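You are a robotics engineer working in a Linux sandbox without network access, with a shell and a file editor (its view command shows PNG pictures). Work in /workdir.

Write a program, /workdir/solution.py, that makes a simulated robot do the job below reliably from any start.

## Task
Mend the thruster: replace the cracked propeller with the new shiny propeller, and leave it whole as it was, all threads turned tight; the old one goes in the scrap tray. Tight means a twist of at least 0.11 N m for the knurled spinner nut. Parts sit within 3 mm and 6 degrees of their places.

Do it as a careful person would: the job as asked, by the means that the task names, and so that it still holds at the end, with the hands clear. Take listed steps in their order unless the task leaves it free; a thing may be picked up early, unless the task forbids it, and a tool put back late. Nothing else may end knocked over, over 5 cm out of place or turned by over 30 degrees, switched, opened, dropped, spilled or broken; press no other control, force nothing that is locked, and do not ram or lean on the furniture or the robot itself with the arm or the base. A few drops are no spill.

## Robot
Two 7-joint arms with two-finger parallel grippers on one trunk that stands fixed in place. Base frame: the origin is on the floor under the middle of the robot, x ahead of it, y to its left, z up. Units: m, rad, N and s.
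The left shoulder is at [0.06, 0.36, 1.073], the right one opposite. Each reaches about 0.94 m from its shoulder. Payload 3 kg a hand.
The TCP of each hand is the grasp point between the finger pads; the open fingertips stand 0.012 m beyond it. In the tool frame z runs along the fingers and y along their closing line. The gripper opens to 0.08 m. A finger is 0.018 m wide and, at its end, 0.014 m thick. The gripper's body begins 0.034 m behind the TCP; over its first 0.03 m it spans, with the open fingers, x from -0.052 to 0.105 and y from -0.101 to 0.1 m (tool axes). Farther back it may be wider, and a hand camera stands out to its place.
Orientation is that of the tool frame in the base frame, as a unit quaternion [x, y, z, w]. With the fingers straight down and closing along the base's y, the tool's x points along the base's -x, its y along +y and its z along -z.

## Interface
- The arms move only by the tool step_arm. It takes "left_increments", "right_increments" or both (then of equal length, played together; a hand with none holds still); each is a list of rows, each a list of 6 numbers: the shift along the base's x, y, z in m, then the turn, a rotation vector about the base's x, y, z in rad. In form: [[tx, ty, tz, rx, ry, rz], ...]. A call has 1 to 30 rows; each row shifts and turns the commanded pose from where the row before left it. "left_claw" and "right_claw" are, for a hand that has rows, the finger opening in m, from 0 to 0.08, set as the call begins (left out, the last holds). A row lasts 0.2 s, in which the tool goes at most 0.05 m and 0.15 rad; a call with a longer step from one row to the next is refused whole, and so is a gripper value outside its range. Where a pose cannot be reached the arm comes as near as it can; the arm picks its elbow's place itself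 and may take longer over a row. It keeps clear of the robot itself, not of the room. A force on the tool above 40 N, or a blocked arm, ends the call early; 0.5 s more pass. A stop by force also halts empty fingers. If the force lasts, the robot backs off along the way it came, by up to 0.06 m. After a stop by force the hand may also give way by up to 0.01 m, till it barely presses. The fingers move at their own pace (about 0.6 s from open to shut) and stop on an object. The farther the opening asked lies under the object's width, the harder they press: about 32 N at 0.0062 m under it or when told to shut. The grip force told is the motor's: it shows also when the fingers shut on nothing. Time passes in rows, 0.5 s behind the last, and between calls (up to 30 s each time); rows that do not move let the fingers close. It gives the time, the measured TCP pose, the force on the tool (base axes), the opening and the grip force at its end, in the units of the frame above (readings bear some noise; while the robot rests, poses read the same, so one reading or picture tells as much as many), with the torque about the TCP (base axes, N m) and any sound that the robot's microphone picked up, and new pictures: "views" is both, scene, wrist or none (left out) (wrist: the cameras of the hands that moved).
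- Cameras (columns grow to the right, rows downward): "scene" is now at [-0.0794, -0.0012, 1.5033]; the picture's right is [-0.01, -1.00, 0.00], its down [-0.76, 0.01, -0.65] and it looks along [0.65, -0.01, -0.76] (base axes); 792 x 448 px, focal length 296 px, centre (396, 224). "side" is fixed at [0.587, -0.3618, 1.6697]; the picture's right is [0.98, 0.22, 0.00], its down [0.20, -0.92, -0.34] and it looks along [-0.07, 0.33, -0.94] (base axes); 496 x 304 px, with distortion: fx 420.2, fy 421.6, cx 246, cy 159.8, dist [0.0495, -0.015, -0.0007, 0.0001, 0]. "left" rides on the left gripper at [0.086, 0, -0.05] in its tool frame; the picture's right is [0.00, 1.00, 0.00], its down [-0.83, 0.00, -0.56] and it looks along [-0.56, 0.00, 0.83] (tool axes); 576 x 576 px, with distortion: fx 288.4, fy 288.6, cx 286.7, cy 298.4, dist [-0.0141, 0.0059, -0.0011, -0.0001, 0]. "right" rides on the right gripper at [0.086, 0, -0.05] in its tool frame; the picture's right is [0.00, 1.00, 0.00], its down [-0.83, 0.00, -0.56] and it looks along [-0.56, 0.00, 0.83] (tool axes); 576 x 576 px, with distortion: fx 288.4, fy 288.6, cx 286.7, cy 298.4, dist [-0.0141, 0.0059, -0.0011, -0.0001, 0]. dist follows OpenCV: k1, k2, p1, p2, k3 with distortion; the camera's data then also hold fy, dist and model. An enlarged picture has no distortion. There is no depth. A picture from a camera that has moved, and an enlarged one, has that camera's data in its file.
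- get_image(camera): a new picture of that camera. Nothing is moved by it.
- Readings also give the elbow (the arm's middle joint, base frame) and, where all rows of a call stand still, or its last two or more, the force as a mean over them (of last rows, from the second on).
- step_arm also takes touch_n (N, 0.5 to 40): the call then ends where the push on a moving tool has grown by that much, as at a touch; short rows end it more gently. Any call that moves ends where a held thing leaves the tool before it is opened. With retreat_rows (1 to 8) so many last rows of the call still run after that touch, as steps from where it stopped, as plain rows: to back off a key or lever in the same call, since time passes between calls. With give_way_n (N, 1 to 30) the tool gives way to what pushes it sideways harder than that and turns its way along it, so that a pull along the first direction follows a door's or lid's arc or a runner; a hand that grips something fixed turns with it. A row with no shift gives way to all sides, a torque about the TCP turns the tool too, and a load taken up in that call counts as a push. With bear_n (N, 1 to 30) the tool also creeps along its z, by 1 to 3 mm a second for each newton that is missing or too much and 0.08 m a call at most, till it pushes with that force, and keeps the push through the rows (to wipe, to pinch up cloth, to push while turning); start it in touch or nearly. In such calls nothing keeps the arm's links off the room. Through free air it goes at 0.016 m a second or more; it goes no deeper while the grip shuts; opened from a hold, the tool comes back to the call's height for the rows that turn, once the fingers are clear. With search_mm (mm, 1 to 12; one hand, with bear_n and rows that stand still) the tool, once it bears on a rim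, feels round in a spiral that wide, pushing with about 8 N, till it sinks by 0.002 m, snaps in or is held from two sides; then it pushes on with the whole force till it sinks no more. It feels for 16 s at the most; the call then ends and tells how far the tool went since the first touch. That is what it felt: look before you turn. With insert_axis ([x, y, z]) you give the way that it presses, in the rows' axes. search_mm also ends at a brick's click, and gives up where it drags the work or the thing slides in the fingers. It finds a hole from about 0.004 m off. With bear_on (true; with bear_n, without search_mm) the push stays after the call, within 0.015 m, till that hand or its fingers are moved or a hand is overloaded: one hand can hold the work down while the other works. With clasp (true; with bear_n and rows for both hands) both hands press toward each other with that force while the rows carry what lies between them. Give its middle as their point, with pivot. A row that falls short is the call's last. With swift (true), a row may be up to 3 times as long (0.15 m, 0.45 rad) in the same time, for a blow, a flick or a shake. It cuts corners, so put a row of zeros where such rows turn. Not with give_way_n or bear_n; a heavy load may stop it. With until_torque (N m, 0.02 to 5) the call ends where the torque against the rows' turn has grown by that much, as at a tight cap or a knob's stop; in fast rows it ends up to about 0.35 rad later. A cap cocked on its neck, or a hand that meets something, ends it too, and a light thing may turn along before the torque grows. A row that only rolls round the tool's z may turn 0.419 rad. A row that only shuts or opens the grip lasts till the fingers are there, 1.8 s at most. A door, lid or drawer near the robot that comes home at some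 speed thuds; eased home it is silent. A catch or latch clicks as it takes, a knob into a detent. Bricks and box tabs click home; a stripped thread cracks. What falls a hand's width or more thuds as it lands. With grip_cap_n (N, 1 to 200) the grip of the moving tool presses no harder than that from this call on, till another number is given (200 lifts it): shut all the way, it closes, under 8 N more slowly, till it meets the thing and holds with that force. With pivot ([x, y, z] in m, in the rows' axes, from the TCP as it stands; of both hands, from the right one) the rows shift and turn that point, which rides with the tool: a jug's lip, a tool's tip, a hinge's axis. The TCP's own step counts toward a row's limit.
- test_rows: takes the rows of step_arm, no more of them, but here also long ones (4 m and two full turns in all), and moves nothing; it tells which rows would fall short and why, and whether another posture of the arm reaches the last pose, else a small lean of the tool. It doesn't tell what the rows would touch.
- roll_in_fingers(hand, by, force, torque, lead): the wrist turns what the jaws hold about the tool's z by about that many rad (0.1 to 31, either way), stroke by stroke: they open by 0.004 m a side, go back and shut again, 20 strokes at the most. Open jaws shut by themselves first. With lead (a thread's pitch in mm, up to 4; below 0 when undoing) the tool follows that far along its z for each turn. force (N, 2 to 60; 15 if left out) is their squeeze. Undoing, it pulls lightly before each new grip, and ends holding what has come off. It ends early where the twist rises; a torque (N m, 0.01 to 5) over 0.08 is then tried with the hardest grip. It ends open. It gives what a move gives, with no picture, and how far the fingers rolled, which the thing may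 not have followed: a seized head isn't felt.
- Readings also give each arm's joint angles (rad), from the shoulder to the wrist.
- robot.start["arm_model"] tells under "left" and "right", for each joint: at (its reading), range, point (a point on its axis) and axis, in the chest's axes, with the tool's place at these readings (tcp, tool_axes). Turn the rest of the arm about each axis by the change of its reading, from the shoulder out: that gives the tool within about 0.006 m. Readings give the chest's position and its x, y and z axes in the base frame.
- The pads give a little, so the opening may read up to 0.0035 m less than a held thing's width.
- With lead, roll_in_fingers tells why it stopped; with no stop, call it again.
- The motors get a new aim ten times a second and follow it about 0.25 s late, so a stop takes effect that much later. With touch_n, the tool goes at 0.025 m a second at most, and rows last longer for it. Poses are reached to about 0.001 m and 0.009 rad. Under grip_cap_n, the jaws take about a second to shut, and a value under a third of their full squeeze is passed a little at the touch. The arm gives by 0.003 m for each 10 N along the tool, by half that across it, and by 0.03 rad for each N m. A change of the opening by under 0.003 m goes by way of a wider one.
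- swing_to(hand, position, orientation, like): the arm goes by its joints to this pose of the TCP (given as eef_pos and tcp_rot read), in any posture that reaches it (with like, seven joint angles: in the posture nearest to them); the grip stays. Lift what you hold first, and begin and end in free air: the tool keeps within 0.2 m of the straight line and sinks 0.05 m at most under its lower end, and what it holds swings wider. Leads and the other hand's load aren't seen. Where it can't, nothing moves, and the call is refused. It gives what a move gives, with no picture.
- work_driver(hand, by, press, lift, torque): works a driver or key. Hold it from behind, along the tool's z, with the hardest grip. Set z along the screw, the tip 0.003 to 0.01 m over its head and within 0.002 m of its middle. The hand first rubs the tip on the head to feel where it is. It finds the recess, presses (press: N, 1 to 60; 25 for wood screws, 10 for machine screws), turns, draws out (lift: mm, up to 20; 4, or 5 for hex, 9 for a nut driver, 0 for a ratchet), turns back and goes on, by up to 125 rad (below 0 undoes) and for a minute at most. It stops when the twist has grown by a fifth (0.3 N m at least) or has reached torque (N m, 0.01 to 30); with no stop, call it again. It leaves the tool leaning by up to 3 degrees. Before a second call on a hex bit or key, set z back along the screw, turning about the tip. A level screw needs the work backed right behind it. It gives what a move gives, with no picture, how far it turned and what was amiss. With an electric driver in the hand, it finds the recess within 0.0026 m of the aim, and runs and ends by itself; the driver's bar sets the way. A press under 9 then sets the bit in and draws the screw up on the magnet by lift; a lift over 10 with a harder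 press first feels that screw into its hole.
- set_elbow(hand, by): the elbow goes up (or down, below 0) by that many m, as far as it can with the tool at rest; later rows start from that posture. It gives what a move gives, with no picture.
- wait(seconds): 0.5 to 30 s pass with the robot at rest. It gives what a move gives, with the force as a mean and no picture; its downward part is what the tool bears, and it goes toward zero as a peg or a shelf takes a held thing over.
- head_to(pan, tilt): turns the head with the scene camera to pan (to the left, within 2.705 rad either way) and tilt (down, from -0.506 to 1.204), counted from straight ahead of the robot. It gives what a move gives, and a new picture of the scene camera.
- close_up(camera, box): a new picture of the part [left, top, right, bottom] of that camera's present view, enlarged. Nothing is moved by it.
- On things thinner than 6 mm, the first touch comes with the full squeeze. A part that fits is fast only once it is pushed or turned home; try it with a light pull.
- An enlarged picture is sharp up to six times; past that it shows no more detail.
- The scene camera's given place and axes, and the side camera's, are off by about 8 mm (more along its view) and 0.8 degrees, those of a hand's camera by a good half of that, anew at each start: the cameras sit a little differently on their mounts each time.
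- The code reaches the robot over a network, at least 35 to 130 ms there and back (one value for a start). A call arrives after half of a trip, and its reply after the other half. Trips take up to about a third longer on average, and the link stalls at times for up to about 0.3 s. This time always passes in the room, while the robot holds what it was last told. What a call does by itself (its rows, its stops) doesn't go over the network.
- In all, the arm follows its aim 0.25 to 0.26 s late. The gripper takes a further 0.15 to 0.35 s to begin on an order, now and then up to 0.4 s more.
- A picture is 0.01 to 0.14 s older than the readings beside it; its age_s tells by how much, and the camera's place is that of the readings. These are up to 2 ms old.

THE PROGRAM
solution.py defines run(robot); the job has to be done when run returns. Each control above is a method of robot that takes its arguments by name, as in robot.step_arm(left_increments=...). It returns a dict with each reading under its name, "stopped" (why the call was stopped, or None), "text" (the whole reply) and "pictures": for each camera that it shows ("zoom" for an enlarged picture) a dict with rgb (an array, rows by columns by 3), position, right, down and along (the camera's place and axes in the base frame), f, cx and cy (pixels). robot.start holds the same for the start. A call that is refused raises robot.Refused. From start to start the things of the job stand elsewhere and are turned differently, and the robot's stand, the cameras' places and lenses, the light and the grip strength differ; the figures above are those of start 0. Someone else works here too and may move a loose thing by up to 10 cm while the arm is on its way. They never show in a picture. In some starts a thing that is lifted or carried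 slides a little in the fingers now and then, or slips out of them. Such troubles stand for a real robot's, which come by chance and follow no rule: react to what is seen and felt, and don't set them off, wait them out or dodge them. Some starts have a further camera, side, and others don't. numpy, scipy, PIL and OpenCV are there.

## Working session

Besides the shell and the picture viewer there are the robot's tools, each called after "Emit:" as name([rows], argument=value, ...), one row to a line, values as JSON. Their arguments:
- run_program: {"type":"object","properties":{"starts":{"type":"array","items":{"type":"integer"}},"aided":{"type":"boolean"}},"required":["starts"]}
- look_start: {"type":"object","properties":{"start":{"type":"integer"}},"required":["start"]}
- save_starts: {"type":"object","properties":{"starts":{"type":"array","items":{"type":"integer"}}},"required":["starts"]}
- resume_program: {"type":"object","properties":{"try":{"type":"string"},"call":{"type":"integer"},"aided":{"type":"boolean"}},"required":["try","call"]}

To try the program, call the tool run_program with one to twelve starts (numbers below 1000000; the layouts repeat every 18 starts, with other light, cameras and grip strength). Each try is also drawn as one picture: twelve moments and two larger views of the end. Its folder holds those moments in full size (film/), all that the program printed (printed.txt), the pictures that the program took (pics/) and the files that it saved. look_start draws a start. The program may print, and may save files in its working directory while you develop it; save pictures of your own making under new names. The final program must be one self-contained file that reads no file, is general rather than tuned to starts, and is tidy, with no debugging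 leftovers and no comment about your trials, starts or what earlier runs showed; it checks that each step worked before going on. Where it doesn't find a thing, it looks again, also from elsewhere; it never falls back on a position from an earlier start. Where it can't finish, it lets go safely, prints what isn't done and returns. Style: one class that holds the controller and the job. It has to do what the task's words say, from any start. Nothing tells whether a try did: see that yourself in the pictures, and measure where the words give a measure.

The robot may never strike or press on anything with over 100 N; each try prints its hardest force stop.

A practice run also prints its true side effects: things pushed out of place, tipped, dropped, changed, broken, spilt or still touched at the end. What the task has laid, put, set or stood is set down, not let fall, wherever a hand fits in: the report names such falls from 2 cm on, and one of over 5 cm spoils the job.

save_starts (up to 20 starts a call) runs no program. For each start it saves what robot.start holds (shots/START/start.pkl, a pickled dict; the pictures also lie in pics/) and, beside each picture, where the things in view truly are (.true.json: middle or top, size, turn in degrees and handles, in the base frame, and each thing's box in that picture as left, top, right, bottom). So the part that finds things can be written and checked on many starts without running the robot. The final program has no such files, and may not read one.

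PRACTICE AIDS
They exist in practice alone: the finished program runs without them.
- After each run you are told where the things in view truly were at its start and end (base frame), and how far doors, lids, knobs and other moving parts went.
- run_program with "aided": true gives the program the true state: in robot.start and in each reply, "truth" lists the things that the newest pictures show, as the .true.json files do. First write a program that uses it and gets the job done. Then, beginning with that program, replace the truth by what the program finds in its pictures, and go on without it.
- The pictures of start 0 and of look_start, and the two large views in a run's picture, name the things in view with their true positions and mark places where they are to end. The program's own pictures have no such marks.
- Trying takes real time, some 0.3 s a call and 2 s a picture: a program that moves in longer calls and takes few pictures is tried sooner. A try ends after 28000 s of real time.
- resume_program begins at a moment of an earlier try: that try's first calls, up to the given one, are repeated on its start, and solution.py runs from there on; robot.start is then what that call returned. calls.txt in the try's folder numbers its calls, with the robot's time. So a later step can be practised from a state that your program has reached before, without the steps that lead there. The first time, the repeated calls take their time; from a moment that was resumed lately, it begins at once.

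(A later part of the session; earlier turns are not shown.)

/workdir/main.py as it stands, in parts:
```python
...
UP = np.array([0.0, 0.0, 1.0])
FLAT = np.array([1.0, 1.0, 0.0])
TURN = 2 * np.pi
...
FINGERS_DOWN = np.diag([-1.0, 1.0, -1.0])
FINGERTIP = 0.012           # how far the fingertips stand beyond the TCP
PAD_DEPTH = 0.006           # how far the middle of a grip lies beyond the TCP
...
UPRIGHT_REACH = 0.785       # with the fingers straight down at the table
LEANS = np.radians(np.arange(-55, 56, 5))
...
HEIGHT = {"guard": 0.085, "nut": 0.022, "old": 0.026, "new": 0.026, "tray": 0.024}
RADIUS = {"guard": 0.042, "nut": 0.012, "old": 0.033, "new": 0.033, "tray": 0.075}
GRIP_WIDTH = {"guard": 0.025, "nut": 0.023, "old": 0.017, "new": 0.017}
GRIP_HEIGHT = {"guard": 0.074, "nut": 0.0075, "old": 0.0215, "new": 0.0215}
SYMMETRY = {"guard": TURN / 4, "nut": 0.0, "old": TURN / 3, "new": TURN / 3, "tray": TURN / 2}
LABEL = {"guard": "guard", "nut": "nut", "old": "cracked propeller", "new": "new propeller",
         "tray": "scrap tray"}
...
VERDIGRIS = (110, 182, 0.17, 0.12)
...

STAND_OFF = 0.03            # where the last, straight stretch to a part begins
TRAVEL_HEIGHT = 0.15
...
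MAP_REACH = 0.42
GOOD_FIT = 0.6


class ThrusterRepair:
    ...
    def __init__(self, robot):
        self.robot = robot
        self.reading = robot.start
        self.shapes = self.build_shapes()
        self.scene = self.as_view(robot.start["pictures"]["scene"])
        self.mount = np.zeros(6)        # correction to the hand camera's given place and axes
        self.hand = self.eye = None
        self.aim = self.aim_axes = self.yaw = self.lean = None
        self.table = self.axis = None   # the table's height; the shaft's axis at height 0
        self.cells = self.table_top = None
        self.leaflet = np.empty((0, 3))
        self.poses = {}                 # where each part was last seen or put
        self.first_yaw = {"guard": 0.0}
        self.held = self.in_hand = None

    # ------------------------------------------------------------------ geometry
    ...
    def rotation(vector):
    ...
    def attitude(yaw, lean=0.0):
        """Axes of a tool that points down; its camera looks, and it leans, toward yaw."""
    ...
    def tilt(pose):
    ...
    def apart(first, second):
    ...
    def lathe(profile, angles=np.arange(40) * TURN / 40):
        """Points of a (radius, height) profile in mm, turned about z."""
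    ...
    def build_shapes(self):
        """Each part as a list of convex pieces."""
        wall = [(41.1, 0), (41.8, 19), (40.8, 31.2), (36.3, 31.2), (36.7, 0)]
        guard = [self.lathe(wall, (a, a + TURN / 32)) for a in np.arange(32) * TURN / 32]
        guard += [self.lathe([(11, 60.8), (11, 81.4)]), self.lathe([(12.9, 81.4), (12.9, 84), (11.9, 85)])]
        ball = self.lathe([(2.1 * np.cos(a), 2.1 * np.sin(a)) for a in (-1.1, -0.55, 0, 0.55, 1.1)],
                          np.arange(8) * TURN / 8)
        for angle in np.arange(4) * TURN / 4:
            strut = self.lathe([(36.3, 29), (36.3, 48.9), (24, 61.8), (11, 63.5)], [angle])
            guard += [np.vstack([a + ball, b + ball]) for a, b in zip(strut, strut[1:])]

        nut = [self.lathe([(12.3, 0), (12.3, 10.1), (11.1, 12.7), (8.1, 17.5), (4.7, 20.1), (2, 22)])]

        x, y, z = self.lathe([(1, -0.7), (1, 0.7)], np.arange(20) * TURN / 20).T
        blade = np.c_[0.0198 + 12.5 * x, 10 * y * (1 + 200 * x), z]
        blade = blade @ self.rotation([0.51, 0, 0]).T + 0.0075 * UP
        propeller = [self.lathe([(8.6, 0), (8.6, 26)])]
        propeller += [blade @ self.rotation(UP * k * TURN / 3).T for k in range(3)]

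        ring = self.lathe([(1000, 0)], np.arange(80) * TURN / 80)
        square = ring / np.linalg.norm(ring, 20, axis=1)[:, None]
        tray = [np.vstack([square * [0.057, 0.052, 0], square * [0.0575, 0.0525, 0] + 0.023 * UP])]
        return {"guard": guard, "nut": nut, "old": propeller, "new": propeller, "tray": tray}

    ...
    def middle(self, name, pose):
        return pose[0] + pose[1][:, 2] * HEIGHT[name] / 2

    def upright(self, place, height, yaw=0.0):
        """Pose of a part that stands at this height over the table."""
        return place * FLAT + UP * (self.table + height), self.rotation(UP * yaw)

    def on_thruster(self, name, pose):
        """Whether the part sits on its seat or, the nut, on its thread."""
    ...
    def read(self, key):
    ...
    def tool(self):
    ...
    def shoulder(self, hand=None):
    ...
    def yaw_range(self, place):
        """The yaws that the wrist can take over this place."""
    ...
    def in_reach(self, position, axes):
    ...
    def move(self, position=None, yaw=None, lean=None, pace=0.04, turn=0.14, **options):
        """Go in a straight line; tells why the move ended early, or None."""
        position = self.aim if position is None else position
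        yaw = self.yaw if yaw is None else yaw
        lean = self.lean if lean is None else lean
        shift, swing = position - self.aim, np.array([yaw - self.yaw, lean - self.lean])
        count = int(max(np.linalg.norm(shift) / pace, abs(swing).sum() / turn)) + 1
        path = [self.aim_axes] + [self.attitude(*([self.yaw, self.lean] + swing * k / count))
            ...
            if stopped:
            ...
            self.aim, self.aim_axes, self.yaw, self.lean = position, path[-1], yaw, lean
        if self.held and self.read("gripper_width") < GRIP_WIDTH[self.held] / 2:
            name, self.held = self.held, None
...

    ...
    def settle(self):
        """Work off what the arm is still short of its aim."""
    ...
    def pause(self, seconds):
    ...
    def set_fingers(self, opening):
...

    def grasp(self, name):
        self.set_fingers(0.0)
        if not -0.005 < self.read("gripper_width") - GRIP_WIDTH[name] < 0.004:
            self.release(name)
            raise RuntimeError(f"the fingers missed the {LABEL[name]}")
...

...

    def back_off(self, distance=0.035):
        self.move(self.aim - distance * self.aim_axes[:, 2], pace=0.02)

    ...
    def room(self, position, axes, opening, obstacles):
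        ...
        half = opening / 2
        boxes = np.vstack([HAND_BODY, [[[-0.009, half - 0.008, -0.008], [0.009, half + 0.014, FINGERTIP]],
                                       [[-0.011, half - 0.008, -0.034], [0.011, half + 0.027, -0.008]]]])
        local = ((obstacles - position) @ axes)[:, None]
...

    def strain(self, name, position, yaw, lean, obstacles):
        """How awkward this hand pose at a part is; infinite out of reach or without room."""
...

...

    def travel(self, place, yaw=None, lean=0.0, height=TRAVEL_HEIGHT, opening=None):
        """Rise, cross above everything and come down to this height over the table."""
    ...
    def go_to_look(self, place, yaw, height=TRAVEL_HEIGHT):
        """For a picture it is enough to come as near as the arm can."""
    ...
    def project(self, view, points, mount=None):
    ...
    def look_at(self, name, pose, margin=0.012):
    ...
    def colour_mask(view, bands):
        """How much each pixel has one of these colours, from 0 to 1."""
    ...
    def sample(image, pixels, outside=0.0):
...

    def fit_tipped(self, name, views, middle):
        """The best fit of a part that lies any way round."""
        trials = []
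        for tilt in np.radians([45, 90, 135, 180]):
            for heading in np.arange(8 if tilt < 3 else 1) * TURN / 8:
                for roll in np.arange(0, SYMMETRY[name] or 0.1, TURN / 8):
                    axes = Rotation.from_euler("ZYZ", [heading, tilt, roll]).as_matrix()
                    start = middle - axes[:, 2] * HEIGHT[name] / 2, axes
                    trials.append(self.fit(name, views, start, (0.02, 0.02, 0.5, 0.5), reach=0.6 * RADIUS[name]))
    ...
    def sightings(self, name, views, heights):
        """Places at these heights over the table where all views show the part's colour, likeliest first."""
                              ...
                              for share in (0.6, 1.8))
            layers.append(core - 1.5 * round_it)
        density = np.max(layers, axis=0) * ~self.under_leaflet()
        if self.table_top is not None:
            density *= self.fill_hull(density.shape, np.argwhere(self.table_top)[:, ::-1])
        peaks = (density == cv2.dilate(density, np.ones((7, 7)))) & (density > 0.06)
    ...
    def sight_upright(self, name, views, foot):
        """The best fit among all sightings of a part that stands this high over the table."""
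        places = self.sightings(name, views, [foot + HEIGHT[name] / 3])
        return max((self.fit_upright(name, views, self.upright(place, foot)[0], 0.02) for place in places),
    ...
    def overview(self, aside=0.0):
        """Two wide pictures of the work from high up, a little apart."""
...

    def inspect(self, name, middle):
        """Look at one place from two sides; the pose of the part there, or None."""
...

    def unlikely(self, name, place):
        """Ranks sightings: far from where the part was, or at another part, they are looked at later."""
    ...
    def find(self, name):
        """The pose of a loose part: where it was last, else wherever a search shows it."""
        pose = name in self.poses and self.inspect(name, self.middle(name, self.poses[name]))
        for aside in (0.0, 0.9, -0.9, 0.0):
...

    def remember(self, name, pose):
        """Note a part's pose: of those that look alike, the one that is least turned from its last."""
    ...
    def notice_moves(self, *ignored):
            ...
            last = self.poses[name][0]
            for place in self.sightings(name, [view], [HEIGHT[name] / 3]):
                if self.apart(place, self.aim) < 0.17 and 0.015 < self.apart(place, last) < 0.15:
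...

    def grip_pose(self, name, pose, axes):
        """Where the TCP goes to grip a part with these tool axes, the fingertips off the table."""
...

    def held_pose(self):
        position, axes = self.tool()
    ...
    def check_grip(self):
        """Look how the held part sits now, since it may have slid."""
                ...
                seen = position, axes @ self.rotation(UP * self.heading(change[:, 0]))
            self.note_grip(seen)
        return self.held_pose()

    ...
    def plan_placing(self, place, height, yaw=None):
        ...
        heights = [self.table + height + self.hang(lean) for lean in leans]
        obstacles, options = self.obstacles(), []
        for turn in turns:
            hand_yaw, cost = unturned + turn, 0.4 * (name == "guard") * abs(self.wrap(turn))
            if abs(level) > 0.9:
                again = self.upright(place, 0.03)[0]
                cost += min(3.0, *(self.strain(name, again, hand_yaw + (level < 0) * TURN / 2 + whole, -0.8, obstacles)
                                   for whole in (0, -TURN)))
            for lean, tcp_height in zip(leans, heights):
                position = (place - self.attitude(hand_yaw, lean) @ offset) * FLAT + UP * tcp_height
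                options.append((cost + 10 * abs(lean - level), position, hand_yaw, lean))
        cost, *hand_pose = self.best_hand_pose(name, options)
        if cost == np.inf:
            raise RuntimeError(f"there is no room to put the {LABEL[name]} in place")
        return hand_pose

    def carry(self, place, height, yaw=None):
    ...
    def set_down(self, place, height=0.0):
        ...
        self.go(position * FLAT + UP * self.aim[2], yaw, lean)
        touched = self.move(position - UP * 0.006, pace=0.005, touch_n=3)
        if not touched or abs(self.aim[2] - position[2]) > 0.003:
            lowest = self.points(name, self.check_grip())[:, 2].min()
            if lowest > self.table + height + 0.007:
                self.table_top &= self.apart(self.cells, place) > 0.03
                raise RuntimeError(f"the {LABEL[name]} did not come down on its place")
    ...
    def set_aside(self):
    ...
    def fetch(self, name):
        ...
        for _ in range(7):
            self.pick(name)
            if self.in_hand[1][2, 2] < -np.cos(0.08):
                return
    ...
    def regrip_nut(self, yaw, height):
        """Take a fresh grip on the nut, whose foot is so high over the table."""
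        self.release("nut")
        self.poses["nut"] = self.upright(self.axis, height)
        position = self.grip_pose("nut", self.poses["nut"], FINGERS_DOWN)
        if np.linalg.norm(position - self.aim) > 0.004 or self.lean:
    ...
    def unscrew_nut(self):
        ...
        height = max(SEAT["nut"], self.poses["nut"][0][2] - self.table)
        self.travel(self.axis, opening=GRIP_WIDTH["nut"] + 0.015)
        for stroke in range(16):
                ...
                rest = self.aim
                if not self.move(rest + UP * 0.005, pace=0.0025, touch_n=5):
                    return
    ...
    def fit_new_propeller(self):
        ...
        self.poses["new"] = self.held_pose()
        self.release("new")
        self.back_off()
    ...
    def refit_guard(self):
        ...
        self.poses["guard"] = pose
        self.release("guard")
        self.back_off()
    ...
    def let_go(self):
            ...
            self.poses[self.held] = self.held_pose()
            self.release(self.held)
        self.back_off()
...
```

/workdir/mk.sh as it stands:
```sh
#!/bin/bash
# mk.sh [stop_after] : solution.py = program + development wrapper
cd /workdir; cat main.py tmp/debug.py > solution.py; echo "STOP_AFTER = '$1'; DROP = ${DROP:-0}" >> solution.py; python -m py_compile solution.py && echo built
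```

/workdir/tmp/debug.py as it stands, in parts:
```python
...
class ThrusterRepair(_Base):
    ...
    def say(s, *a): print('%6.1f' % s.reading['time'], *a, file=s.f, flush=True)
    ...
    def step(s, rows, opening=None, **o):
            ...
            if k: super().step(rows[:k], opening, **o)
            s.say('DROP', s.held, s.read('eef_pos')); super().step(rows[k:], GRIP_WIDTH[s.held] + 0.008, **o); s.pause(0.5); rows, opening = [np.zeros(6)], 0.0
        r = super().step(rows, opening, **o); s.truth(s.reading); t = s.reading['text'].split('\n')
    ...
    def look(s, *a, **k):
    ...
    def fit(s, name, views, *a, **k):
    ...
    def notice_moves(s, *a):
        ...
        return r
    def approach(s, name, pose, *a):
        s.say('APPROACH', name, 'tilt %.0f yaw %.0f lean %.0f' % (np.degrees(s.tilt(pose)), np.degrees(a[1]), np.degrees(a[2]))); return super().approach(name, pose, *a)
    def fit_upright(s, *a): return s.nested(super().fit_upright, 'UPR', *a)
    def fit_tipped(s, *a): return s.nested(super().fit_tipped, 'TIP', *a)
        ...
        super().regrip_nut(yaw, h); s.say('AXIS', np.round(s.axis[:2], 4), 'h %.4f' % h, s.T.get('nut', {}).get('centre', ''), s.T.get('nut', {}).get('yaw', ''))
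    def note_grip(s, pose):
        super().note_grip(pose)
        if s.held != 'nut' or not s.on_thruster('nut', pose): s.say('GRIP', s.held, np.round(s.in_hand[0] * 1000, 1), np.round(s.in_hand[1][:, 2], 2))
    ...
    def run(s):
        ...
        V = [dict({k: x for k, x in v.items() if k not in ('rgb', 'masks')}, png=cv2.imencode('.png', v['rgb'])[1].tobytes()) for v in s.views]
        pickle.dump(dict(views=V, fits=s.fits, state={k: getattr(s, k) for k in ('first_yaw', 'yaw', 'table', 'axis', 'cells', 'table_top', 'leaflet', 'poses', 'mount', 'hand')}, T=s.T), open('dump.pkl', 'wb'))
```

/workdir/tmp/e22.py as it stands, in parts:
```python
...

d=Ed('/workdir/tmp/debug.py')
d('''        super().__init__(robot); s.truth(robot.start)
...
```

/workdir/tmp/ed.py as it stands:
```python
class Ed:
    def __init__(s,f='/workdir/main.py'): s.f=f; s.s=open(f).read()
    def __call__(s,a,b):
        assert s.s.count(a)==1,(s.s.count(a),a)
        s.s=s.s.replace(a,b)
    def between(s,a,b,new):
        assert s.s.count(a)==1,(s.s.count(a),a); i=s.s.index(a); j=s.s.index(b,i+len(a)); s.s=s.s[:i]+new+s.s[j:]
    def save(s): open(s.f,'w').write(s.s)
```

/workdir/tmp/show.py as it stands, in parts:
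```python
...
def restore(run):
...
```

View /workdir/tmp/sheet.png

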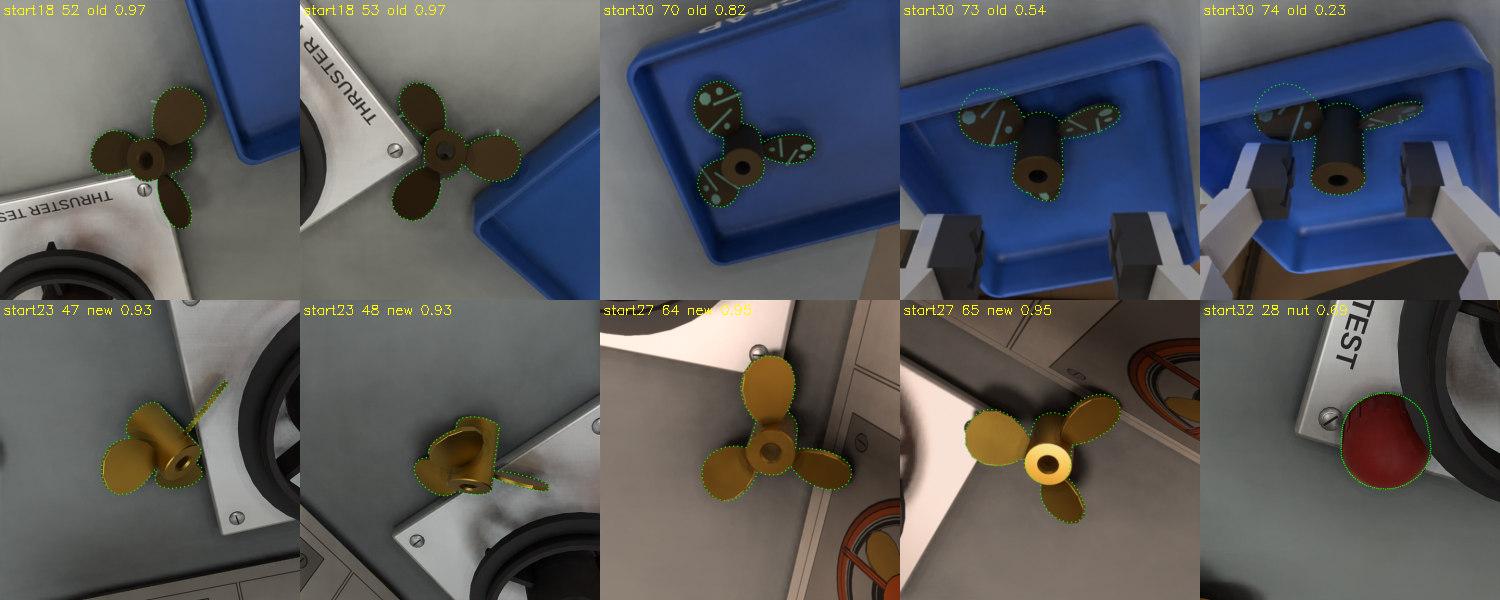

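```bash
cd /workdir && cat > tmp/e23.py <<'E'
import sys; sys.path.insert(0,'/workdir/tmp')
from ed import Ed
e=Ed()
e('STAND_OFF = 0.03 ','SLACK = 0.015               # how much wider than a part the fingers open\nSTAND_OFF = 0.03 ')
e('GOOD_FIT = 0.6\n','GOOD_FIT = 0.6\nROUGH = 35                  # what a rough grip costs: more than any proper one\n')
e('''        self.held = self.in_hand = None
''','''        self.held = self.in_hand = self.held_width = None
        self.failed_grips = []
''')
e('nut = [self.lathe([(12.3, 0), (12.3, 10.1),','nut = [self.lathe([(12.3, 0), (12.3, 5), (12.3, 10.1),')
e('propeller = [self.lathe([(8.6, 0), (8.6, 26)])]','propeller = [self.lathe([(8.6, height) for height in np.linspace(0, 26, 5)])]')
e('''        return pose[0] + pose[1][:, 2] * HEIGHT[name] / 2

''','''        return pose[0] + pose[1][:, 2] * HEIGHT[name] / 2

    def bulk(self, name, pose):
        """The place round which most of a part lies."""
        return pose[0] + pose[1][:, 2] * HEIGHT[name] * BULK

''')
e('SYMMETRY = {','BULK = 0.37                 # share of a part\'s height at which its bulk lies\nSYMMETRY = {')
e('self.read("gripper_width") < GRIP_WIDTH[self.held] / 2:','self.read("gripper_width") < self.held_width / 3:')
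e.between('    def grasp(self, name):','    def back_off(self','''    def grasp(self, name, rough=False):
        opening = self.read("gripper_width")
        self.set_fingers(0.0)
        width = self.read("gripper_width")
        if not (0.002 < width < opening - 0.002 if rough else -0.005 < width - GRIP_WIDTH[name] < 0.004):
            self.set_fingers(min(opening, 0.08))
            raise RuntimeError(f"the fingers missed the {LABEL[name]}")
        self.held, self.held_width = name, width

    def release(self):
        self.held = None
        self.set_fingers(min(self.held_width + SLACK, 0.08))

''')
e.between('    def strain(self','    def travel(self','''    def strain(self, position, yaw, lean, opening, obstacles):
        """How awkward a hand pose is; infinite out of reach or without room."""
        axes, (low, high) = self.attitude(yaw, lean), self.yaw_range(position)
        if not (low <= yaw <= high and self.in_reach(position, axes)
                and self.in_reach(position - STAND_OFF * axes[:, 2], axes)):
            return np.inf
        room = self.room(position, axes, opening, obstacles)
        if room < 0.002:
            return np.inf
        return 40 * max(0.0, 0.014 - room) + 0.03 * abs(yaw - self.yaw) + 0.02 * (yaw - (low + high) / 2) ** 2

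    def best_hand_pose(self, options, *ignored):
        """The cheapest of the options (cost, position, yaw, lean, opening), its strain counted in."""
        obstacles, best = self.obstacles(*ignored), (np.inf,)
        for cost, *hand_pose in sorted(options, key=lambda option: option[0]):
            if cost > best[0]:
                break
            cost += self.strain(*hand_pose, obstacles)
            if cost < best[0]:
                best = cost, *hand_pose
        return best

''')
e('''[[[-0.009, half - 0.008, -0.008], [0.009, half + 0.014, FINGERTIP]],
                                       [[-0.011, half - 0.008, -0.034]''','''[[[-0.009, half - 0.006, -0.008], [0.009, half + 0.014, FINGERTIP]],
                                       [[-0.011, half - 0.006, -0.034]''')
e('''    def fit_tipped(self, name, views, middle):''','''    def fit_tipped(self, name, views, place):''')
e('''        for tilt in np.radians([45, 90, 135, 180]):
            for heading in np.arange(8 if tilt < 3 else 1) * TURN / 8:''','''        for tilt in np.radians([0, 45, 90, 135, 180]):
            for heading in np.arange(8 if 0 < tilt < 3 else 1) * TURN / 8:''')
e('start = middle - axes[:, 2] * HEIGHT[name] / 2, axes','start = place - axes[:, 2] * HEIGHT[name] * BULK, axes')
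e('''            layers.append(core - 1.5 * round_it)
''','''            layers.append(core - 1.5 * round_it)
            if self.table_top is not None and height > RADIUS[name] + 0.015:
                layers[-1] *= self.apart(self.cells, self.axis) < 0.07
''')
e('[foot + HEIGHT[name] / 3]','[foot + HEIGHT[name] * BULK]'); e('[view], [HEIGHT[name] / 3]','[view], [HEIGHT[name] * BULK]')
e.between('    def inspect(self','    def unlikely(self','''    def inspect(self, name, place):
        """Look at one place from two sides; how well the part is seen there, and its pose."""
        outward = (place - self.shoulder()) * FLAT
        stand = place * FLAT - outward * max(0.0, 1 - (UPRIGHT_REACH - 0.02) / np.linalg.norm(outward))
        low, high = self.yaw_range(stand)
        first = np.clip(self.yaw, low, high) if self.apart(stand, place) < 0.01 else self.heading(outward) - 0.6
        views = []
        for yaw in (first, first + (1.2 if first < (low + high) / 2 else -1.2)):
            self.go_to_look(stand, yaw, max(TRAVEL_HEIGHT, place[2] - self.table + 1.6 * HEIGHT[name]))
            views.append(self.look(place, RADIUS[name] + HEIGHT[name] / 2 + 0.012))
        score, pose = self.fit_upright(name, views, place - UP * HEIGHT[name] * BULK, 0.01, 0.15)
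        if name != "tray" and (score < 0.9 or abs(pose[0][2] - self.table) > 0.003):
            tipped_score, tipped = self.fit_tipped(name, views, place)
            if tipped_score > score + 0.03:
                score, pose = tipped_score, tipped
        if self.tilt(pose) < 0.06 and abs(pose[0][2] - self.table) < 0.0025:
            pose = self.upright(pose[0], 0.0, self.heading(pose[1][:, 0]))
        if name in ("old", "new") and self.is_other_propeller(name, views, pose):
            score = 0.0
        return score, pose

    def is_other_propeller(self, name, views, pose):
        """The cracked one has green marks on its blades; where these face down, its place has to tell."""
        if self.tilt(pose) > 1.0:
            return self.apart(pose[0], self.poses["new" if name == "old" else "old"][0]) < 0.02
        blades = np.array([piece.mean(axis=0) + 0.7 * (piece - piece.mean(axis=0))
                           for piece in self.shapes[name][1:]]) @ pose[1].T + pose[0]
        marks = np.mean([self.sample(self.colour_mask(view, [VERDIGRIS]), self.project(view, blades)) for view in views])
        return (marks > 0.02) != (name == "old")

''')
e.between('''        pose = name in self.poses and self.inspect''','    def remember(self','''        score, pose, enough = 0.0, None, GOOD_FIT + 0.15
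        if name in self.poses:
            score, pose = self.inspect(name, self.bulk(name, self.poses[name]))
            if np.linalg.norm(pose[0] - self.poses[name][0]) < 0.005:
                enough = GOOD_FIT
        for aside in (0.0, 0.9, -0.9, 0.0):
            if score > enough:
                break
            places = self.sightings(name, self.overview(aside), np.arange(0.01, 0.1, 0.01))
            for place in sorted(places, key=lambda place: self.unlikely(name, place))[:3]:
                if score <= enough:
                    score, pose = max((score, pose), self.inspect(name, place), key=lambda result: result[0])
            enough = max(enough - 0.15, GOOD_FIT - 0.15)
        if score <= enough:
            raise RuntimeError(f"the {LABEL[name]} is nowhere to be seen")
        return self.remember(name, pose)

''')
e.between('    def grip_pose(self','    def held_pose(self','''    def grip_place(self, point, axes):
        """Where the TCP goes to take this point between the pads, the fingertips off the table."""
        position = point - PAD_DEPTH * axes[:, 2]
        tips = position[2] + FINGERTIP * axes[2, 2] - 0.009 * abs(axes[2, 0])
        return position + axes[:, 2] * max(0.0, self.table + 0.0015 - tips) / axes[2, 2]

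    @staticmethod
    def grip_point(name, pose):
        return pose[0] + pose[1][:, 2] * GRIP_HEIGHT[name]

    def proper_grips(self, name, pose):
        """Grips across the part's axis; the more askew to it, and the deeper in its blades, the dearer."""
        axis, points = pose[1][:, 2], self.points(name, pose)
        yaws = np.arange(-TURN, TURN, TURN / 36)
        if np.sin(self.tilt(pose)) > 0.15:
            yaws = self.heading(axis) + np.add.outer(np.arange(-3, 4) * TURN / 2, [-0.3, -0.15, 0, 0.15, 0.3]).ravel()
        for yaw in yaws:
            for lean in LEANS:
                axes = self.attitude(yaw, lean)
                position = self.grip_place(self.grip_point(name, pose), axes)
                x, y, z = ((points - position) @ axes).T
                fouling = np.min([0.009 - abs(x), abs(y) - GRIP_WIDTH[name] / 2 - 0.001, FINGERTIP - z], axis=0).max()
                askew = np.arccos(np.clip(-axes[:, 2] @ axis, -1, 1))
                cost = 10 * askew + 10 * abs(axes[:, 1] @ axis) + 400 * max(0.0, fouling)
                if cost < ROUGH - 3:
                    yield cost, position, yaw, lean, GRIP_WIDTH[name] + SLACK

    def rough_grips(self, name, pose):
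        """Grips any way across the part, good enough to lift it out of a tight place."""
        points = self.points(name, pose)
        centre = self.grip_point(name, pose) if name == "guard" else self.bulk(name, pose)
        for yaw in np.arange(-TURN, TURN, TURN / 36):
            for lean in LEANS[1::2]:
                axes = self.attitude(yaw, lean)
                for higher in (0.0, 0.004):
                    position = self.grip_place(centre + UP * higher, axes)
                    x, y, z = ((points - position) @ axes).T
                    across = y[(abs(x) < 0.0105) & (z < FINGERTIP + 0.0015)]
                    if len(across) and np.ptp(across) < 0.07:
                        yield (ROUGH + 100 * np.ptp(across) + 2 * abs(lean) + 300 * higher,
                               position + axes[:, 1] * (across.max() + across.min()) / 2, yaw, lean,
                               np.ptp(across) + 0.01)

    def grips(self, name, pose):
        """All grips on the part but those that have been tried in vain."""
        return [grip for grip in (*self.proper_grips(name, pose), *self.rough_grips(name, pose))
                if not any(self.apart(pose[0], place) < 0.004 and abs(grip[2] - yaw) < 0.35
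                           and (grip[0] < ROUGH) == proper for place, yaw, proper in self.failed_grips)]

    def approach(self, name, position, yaw, lean, opening):
        """Bring the open fingers round the part; False if things are no longer where they were seen."""
        axes = self.attitude(yaw, lean)
        above = position - STAND_OFF * axes[:, 2]
        self.travel(above, yaw, lean, max(TRAVEL_HEIGHT, above[2] - self.table), opening)
        if self.notice_moves(name):
            return False
        for stage in (STAND_OFF, 0.0):
            target, pose = position - stage * axes[:, 2], self.poses[name]
            if self.move(target, pace=0.005, touch_n=6) and np.linalg.norm(self.aim - target) > 0.003:
                raise RuntimeError(f"the hand met something beside the {LABEL[name]}")
            self.pause(1.0)
            if not self.on_thruster(name, pose):
                score, seen = self.fit(name, [self.look_at(name, pose)], pose, (0.005, 0, 0, 0.1), 0.005)
                if score < (0.25 if stage else 0.1) or score > GOOD_FIT and self.apart(seen[0], pose[0]) > 0.005:
                    return False
                if score > GOOD_FIT:
                    self.poses[name], position = seen, position + (seen[0] - pose[0]) * FLAT
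        self.move(position, yaw, lean)
        self.settle()
        return True

    def loose_parts(self, *without):
        return [name for name in ("guard", "nut", "new")
                if name not in (self.held, *without) and not self.on_thruster(name, self.poses[name])]

    def in_the_way(self, name, grips, cost):
        """A loose part nearby without which there would be a much better grip, or None."""
        near = [other for other in self.loose_parts(name) if self.apart(self.poses[other][0], self.poses[name][0]) < 0.16]
        if near and self.best_hand_pose(grips, name, *near)[0] + 3 < cost:
            return min(near, key=lambda other: self.best_hand_pose(grips, name, other)[0])
        return None

    def pick(self, name, shifts=2):
        """Grip a part wherever it is, moving at most so many others out of the way; tells if the grip is proper."""
        for _ in range(6):
            pose = self.poses[name] if self.on_thruster(name, self.poses[name]) else self.find(name)
            grips = self.grips(name, pose)
            cost, *hand_pose = self.best_hand_pose(grips, name)
            other = shifts and self.in_the_way(name, grips, cost)
            if other:
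                shifts -= 1
                self.pick(other, shifts=0)
                self.set_aside()
                continue
            if not hand_pose:
                raise RuntimeError(f"there is no room for the hand at the {LABEL[name]}")
            self.failed_grips.append((pose[0], hand_pose[1], cost < ROUGH))
            if self.approach(name, *hand_pose):
                self.grasp(name, rough=cost > ROUGH)
                self.note_grip(self.poses[name], squared=cost < ROUGH)
                self.failed_grips.clear()
                return cost < ROUGH
            self.back_off()
            self.pause(2.0)
        raise RuntimeError(f"the {LABEL[name]} does not stay put")

    def note_grip(self, pose, squared=True):
        """Note the held part's pose in the tool frame; in a proper grip the pads have centred and squared it."""
        position, axes = self.tool()
        grip, turned = (self.grip_point(self.held, pose) - position) @ axes, axes.T @ pose[1]
        if squared:
            axis = turned[:, 2] * [1, 0, 1] / np.linalg.norm(turned[::2, 2])
            grip, turned = grip * [1, 0, 1], self.rotation(np.cross(turned[:, 2], axis)) @ turned
        self.in_hand = grip - turned[:, 2] * GRIP_HEIGHT[self.held], turned

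''')
e('''            self.note_grip(seen)
        return self.held_pose()''','''            self.note_grip(seen, squared=abs(self.in_hand[1][1, 2]) < 0.01)
        return self.held_pose()''')
e('''        obstacles, options = self.obstacles(), []
''','''        obstacles, options, opening = self.obstacles(), [], self.held_width + SLACK
''')
e('''                again = self.upright(place, 0.03)[0]
                cost += min(3.0, *(self.strain(name, again, hand_yaw + (level < 0) * TURN / 2 + whole, -0.8, obstacles)
                                   for whole in (0, -TURN)))
''','''                again, toward = self.upright(place, 0.03)[0], hand_yaw + (level < 0) * TURN / 2
                cost += min(3.0, *(self.strain(again, toward - whole, -0.8, opening, obstacles) for whole in (0, TURN)))
''')
e('''position, hand_yaw, lean))
        cost, *hand_pose = self.best_hand_pose(name, options)
        if cost == np.inf:
            raise RuntimeError(f"there is no room to put the {LABEL[name]} in place")
        return hand_pose
''','''position, hand_yaw, lean, opening))
        best = self.best_hand_pose(options)
        if best[0] == np.inf:
            raise RuntimeError(f"there is no room to put the {LABEL[name]} in place")
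        return best[1:4]
''')
e('''        touched = self.move(position - UP * 0.006, pace=0.005, touch_n=3)
        if not touched or abs(self.aim[2] - position[2]) > 0.003:
            lowest = self.points(name, self.check_grip())[:, 2].min()
            if lowest > self.table + height + 0.007:
''','''        self.move(position - UP * 0.025, pace=0.005, touch_n=3)
        if abs(self.aim[2] - position[2]) > 0.003:
            lowest = self.points(name, self.check_grip())[:, 2].min()
            if lowest > self.table + height + 0.01:
''')
e('''            self.pick(name)
            if self.in_hand[1][2, 2] < -np.cos(0.08):''','''            if self.pick(name) and self.in_hand[1][2, 2] < -np.cos(0.08):''')
e.s=e.s.replace('self.release(name)','self.release()').replace('self.release("nut")','self.release()').replace('self.release("new")','self.release()').replace('self.release("guard")','self.release()').replace('self.release(self.held)','self.release()')
e('''        """Take a fresh grip on the nut, whose foot is so high over the table."""
        self.release()
''','''        """Take a fresh grip on the nut, whose foot is so high over the table."""
        self.held = None
        self.set_fingers(GRIP_WIDTH["nut"] + SLACK)
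''')
e('position = self.grip_pose("nut", self.poses["nut"], FINGERS_DOWN)','position = self.grip_place(self.grip_point("nut", self.poses["nut"]), FINGERS_DOWN)')
e('opening=GRIP_WIDTH["nut"] + 0.015)','opening=GRIP_WIDTH["nut"] + SLACK)')
e('''                if not self.move(rest + UP * 0.005, pace=0.0025, touch_n=5):''','''                if not self.move(rest + UP * 0.012, pace=0.0025, touch_n=5):''')
e.save()
d=Ed('/workdir/tmp/debug.py')
d('''    def note_grip(s, pose):
        super().note_grip(pose)''','''    def note_grip(s, pose, **k):
        super().note_grip(pose, **k)''')
d.between('    def approach(s','    def fit_upright','''    def approach(s, name, *a):
        s.say('APPROACH', name, 'tilt %.0f yaw %.0f lean %.0f open %.0f' % (np.degrees(s.tilt(s.poses[name])), np.degrees(a[1]), np.degrees(a[2]), 1000 * a[3]), 'proper' if s.failed_grips[-1][2] else 'ROUGH'); return super().approach(name, *a)
''')
d("GRIP_WIDTH[s.held] + 0.008, **o); s.pause(0.5); rows, opening = [np.zeros(6)], 0.0","s.held_width + 0.008, **o); s.pause(0.5); super().step([[0, 0, 0.02, 0, 0, 0]]); rows, opening = [np.zeros(6)], 0.0")
d("'leaflet', 'poses'","'failed_grips', 'leaflet', 'poses'")
d.save()
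E
python tmp/e23.py && DROP=0.5 ./mk.sh && cat > tmp/tp.py <<'E'
import sys; sys.path.insert(0,'/workdir/tmp')
from show import *
import time
for run,name in (('23','new'),('25','nut'),('27','new'),('32','nut')):
    j,D=restore('022_start'+run); j.failed_grips=[]; pose=j.poses[name]
    t=time.time(); g=j.grips(name,pose); t1=time.time()
    for k in range(3):
        c,*h=j.best_hand_pose(g,name); o=j.in_the_way(name,g,c)
        print(run,name,len(g),'cost %.1f'%c,h and ((h[0]-j.table*UP).round(4),np.degrees(h[1:3]).round(),round(h[3],3)),o,'%.1f %.1f'%(t1-t,time.time()-t1))
        if not h: break
        j.failed_grips.append((pose[0],h[1],c<ROUGH)); g=j.grips(name,pose); t1=time.time()
E
python tmp/tp.py
```

```text
built
23 new 2158 cost 38.9 (array([ 0.6144, -0.1189,  0.0232]), array([150.,  10.]), np.float64(0.041)) None 0.1 0.1
23 new 2048 cost 39.2 (array([ 0.6141, -0.1177,  0.0233]), array([-20.,   0.]), np.float64(0.047)) None 0.2 0.1
23 new 1938 cost 39.3 (array([ 0.6114, -0.1179,  0.0233]), array([110.,   0.]), np.float64(0.049)) None 0.4 0.1
25 nut 2389 cost 39.1 (array([ 0.6234, -0.0862,  0.0218]), array([40.,  0.]), np.float64(0.034)) None 0.1 0.3
25 nut 2279 cost 39.7 (array([ 0.6257, -0.0884,  0.0217]), array([100.,  10.]), np.float64(0.037)) None 0.5 0.4
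25 nut 2169 cost inf [] guard 0.9 0.7
27 new 2696 cost 41.4 (array([0.6221, 0.5075, 0.0228]), array([90., 10.]), np.float64(0.065)) None 0.1 0.3
27 new 2586 cost inf [] None 0.5 0.4
32 nut 3240 cost inf [] guard 0.1 1.6
```

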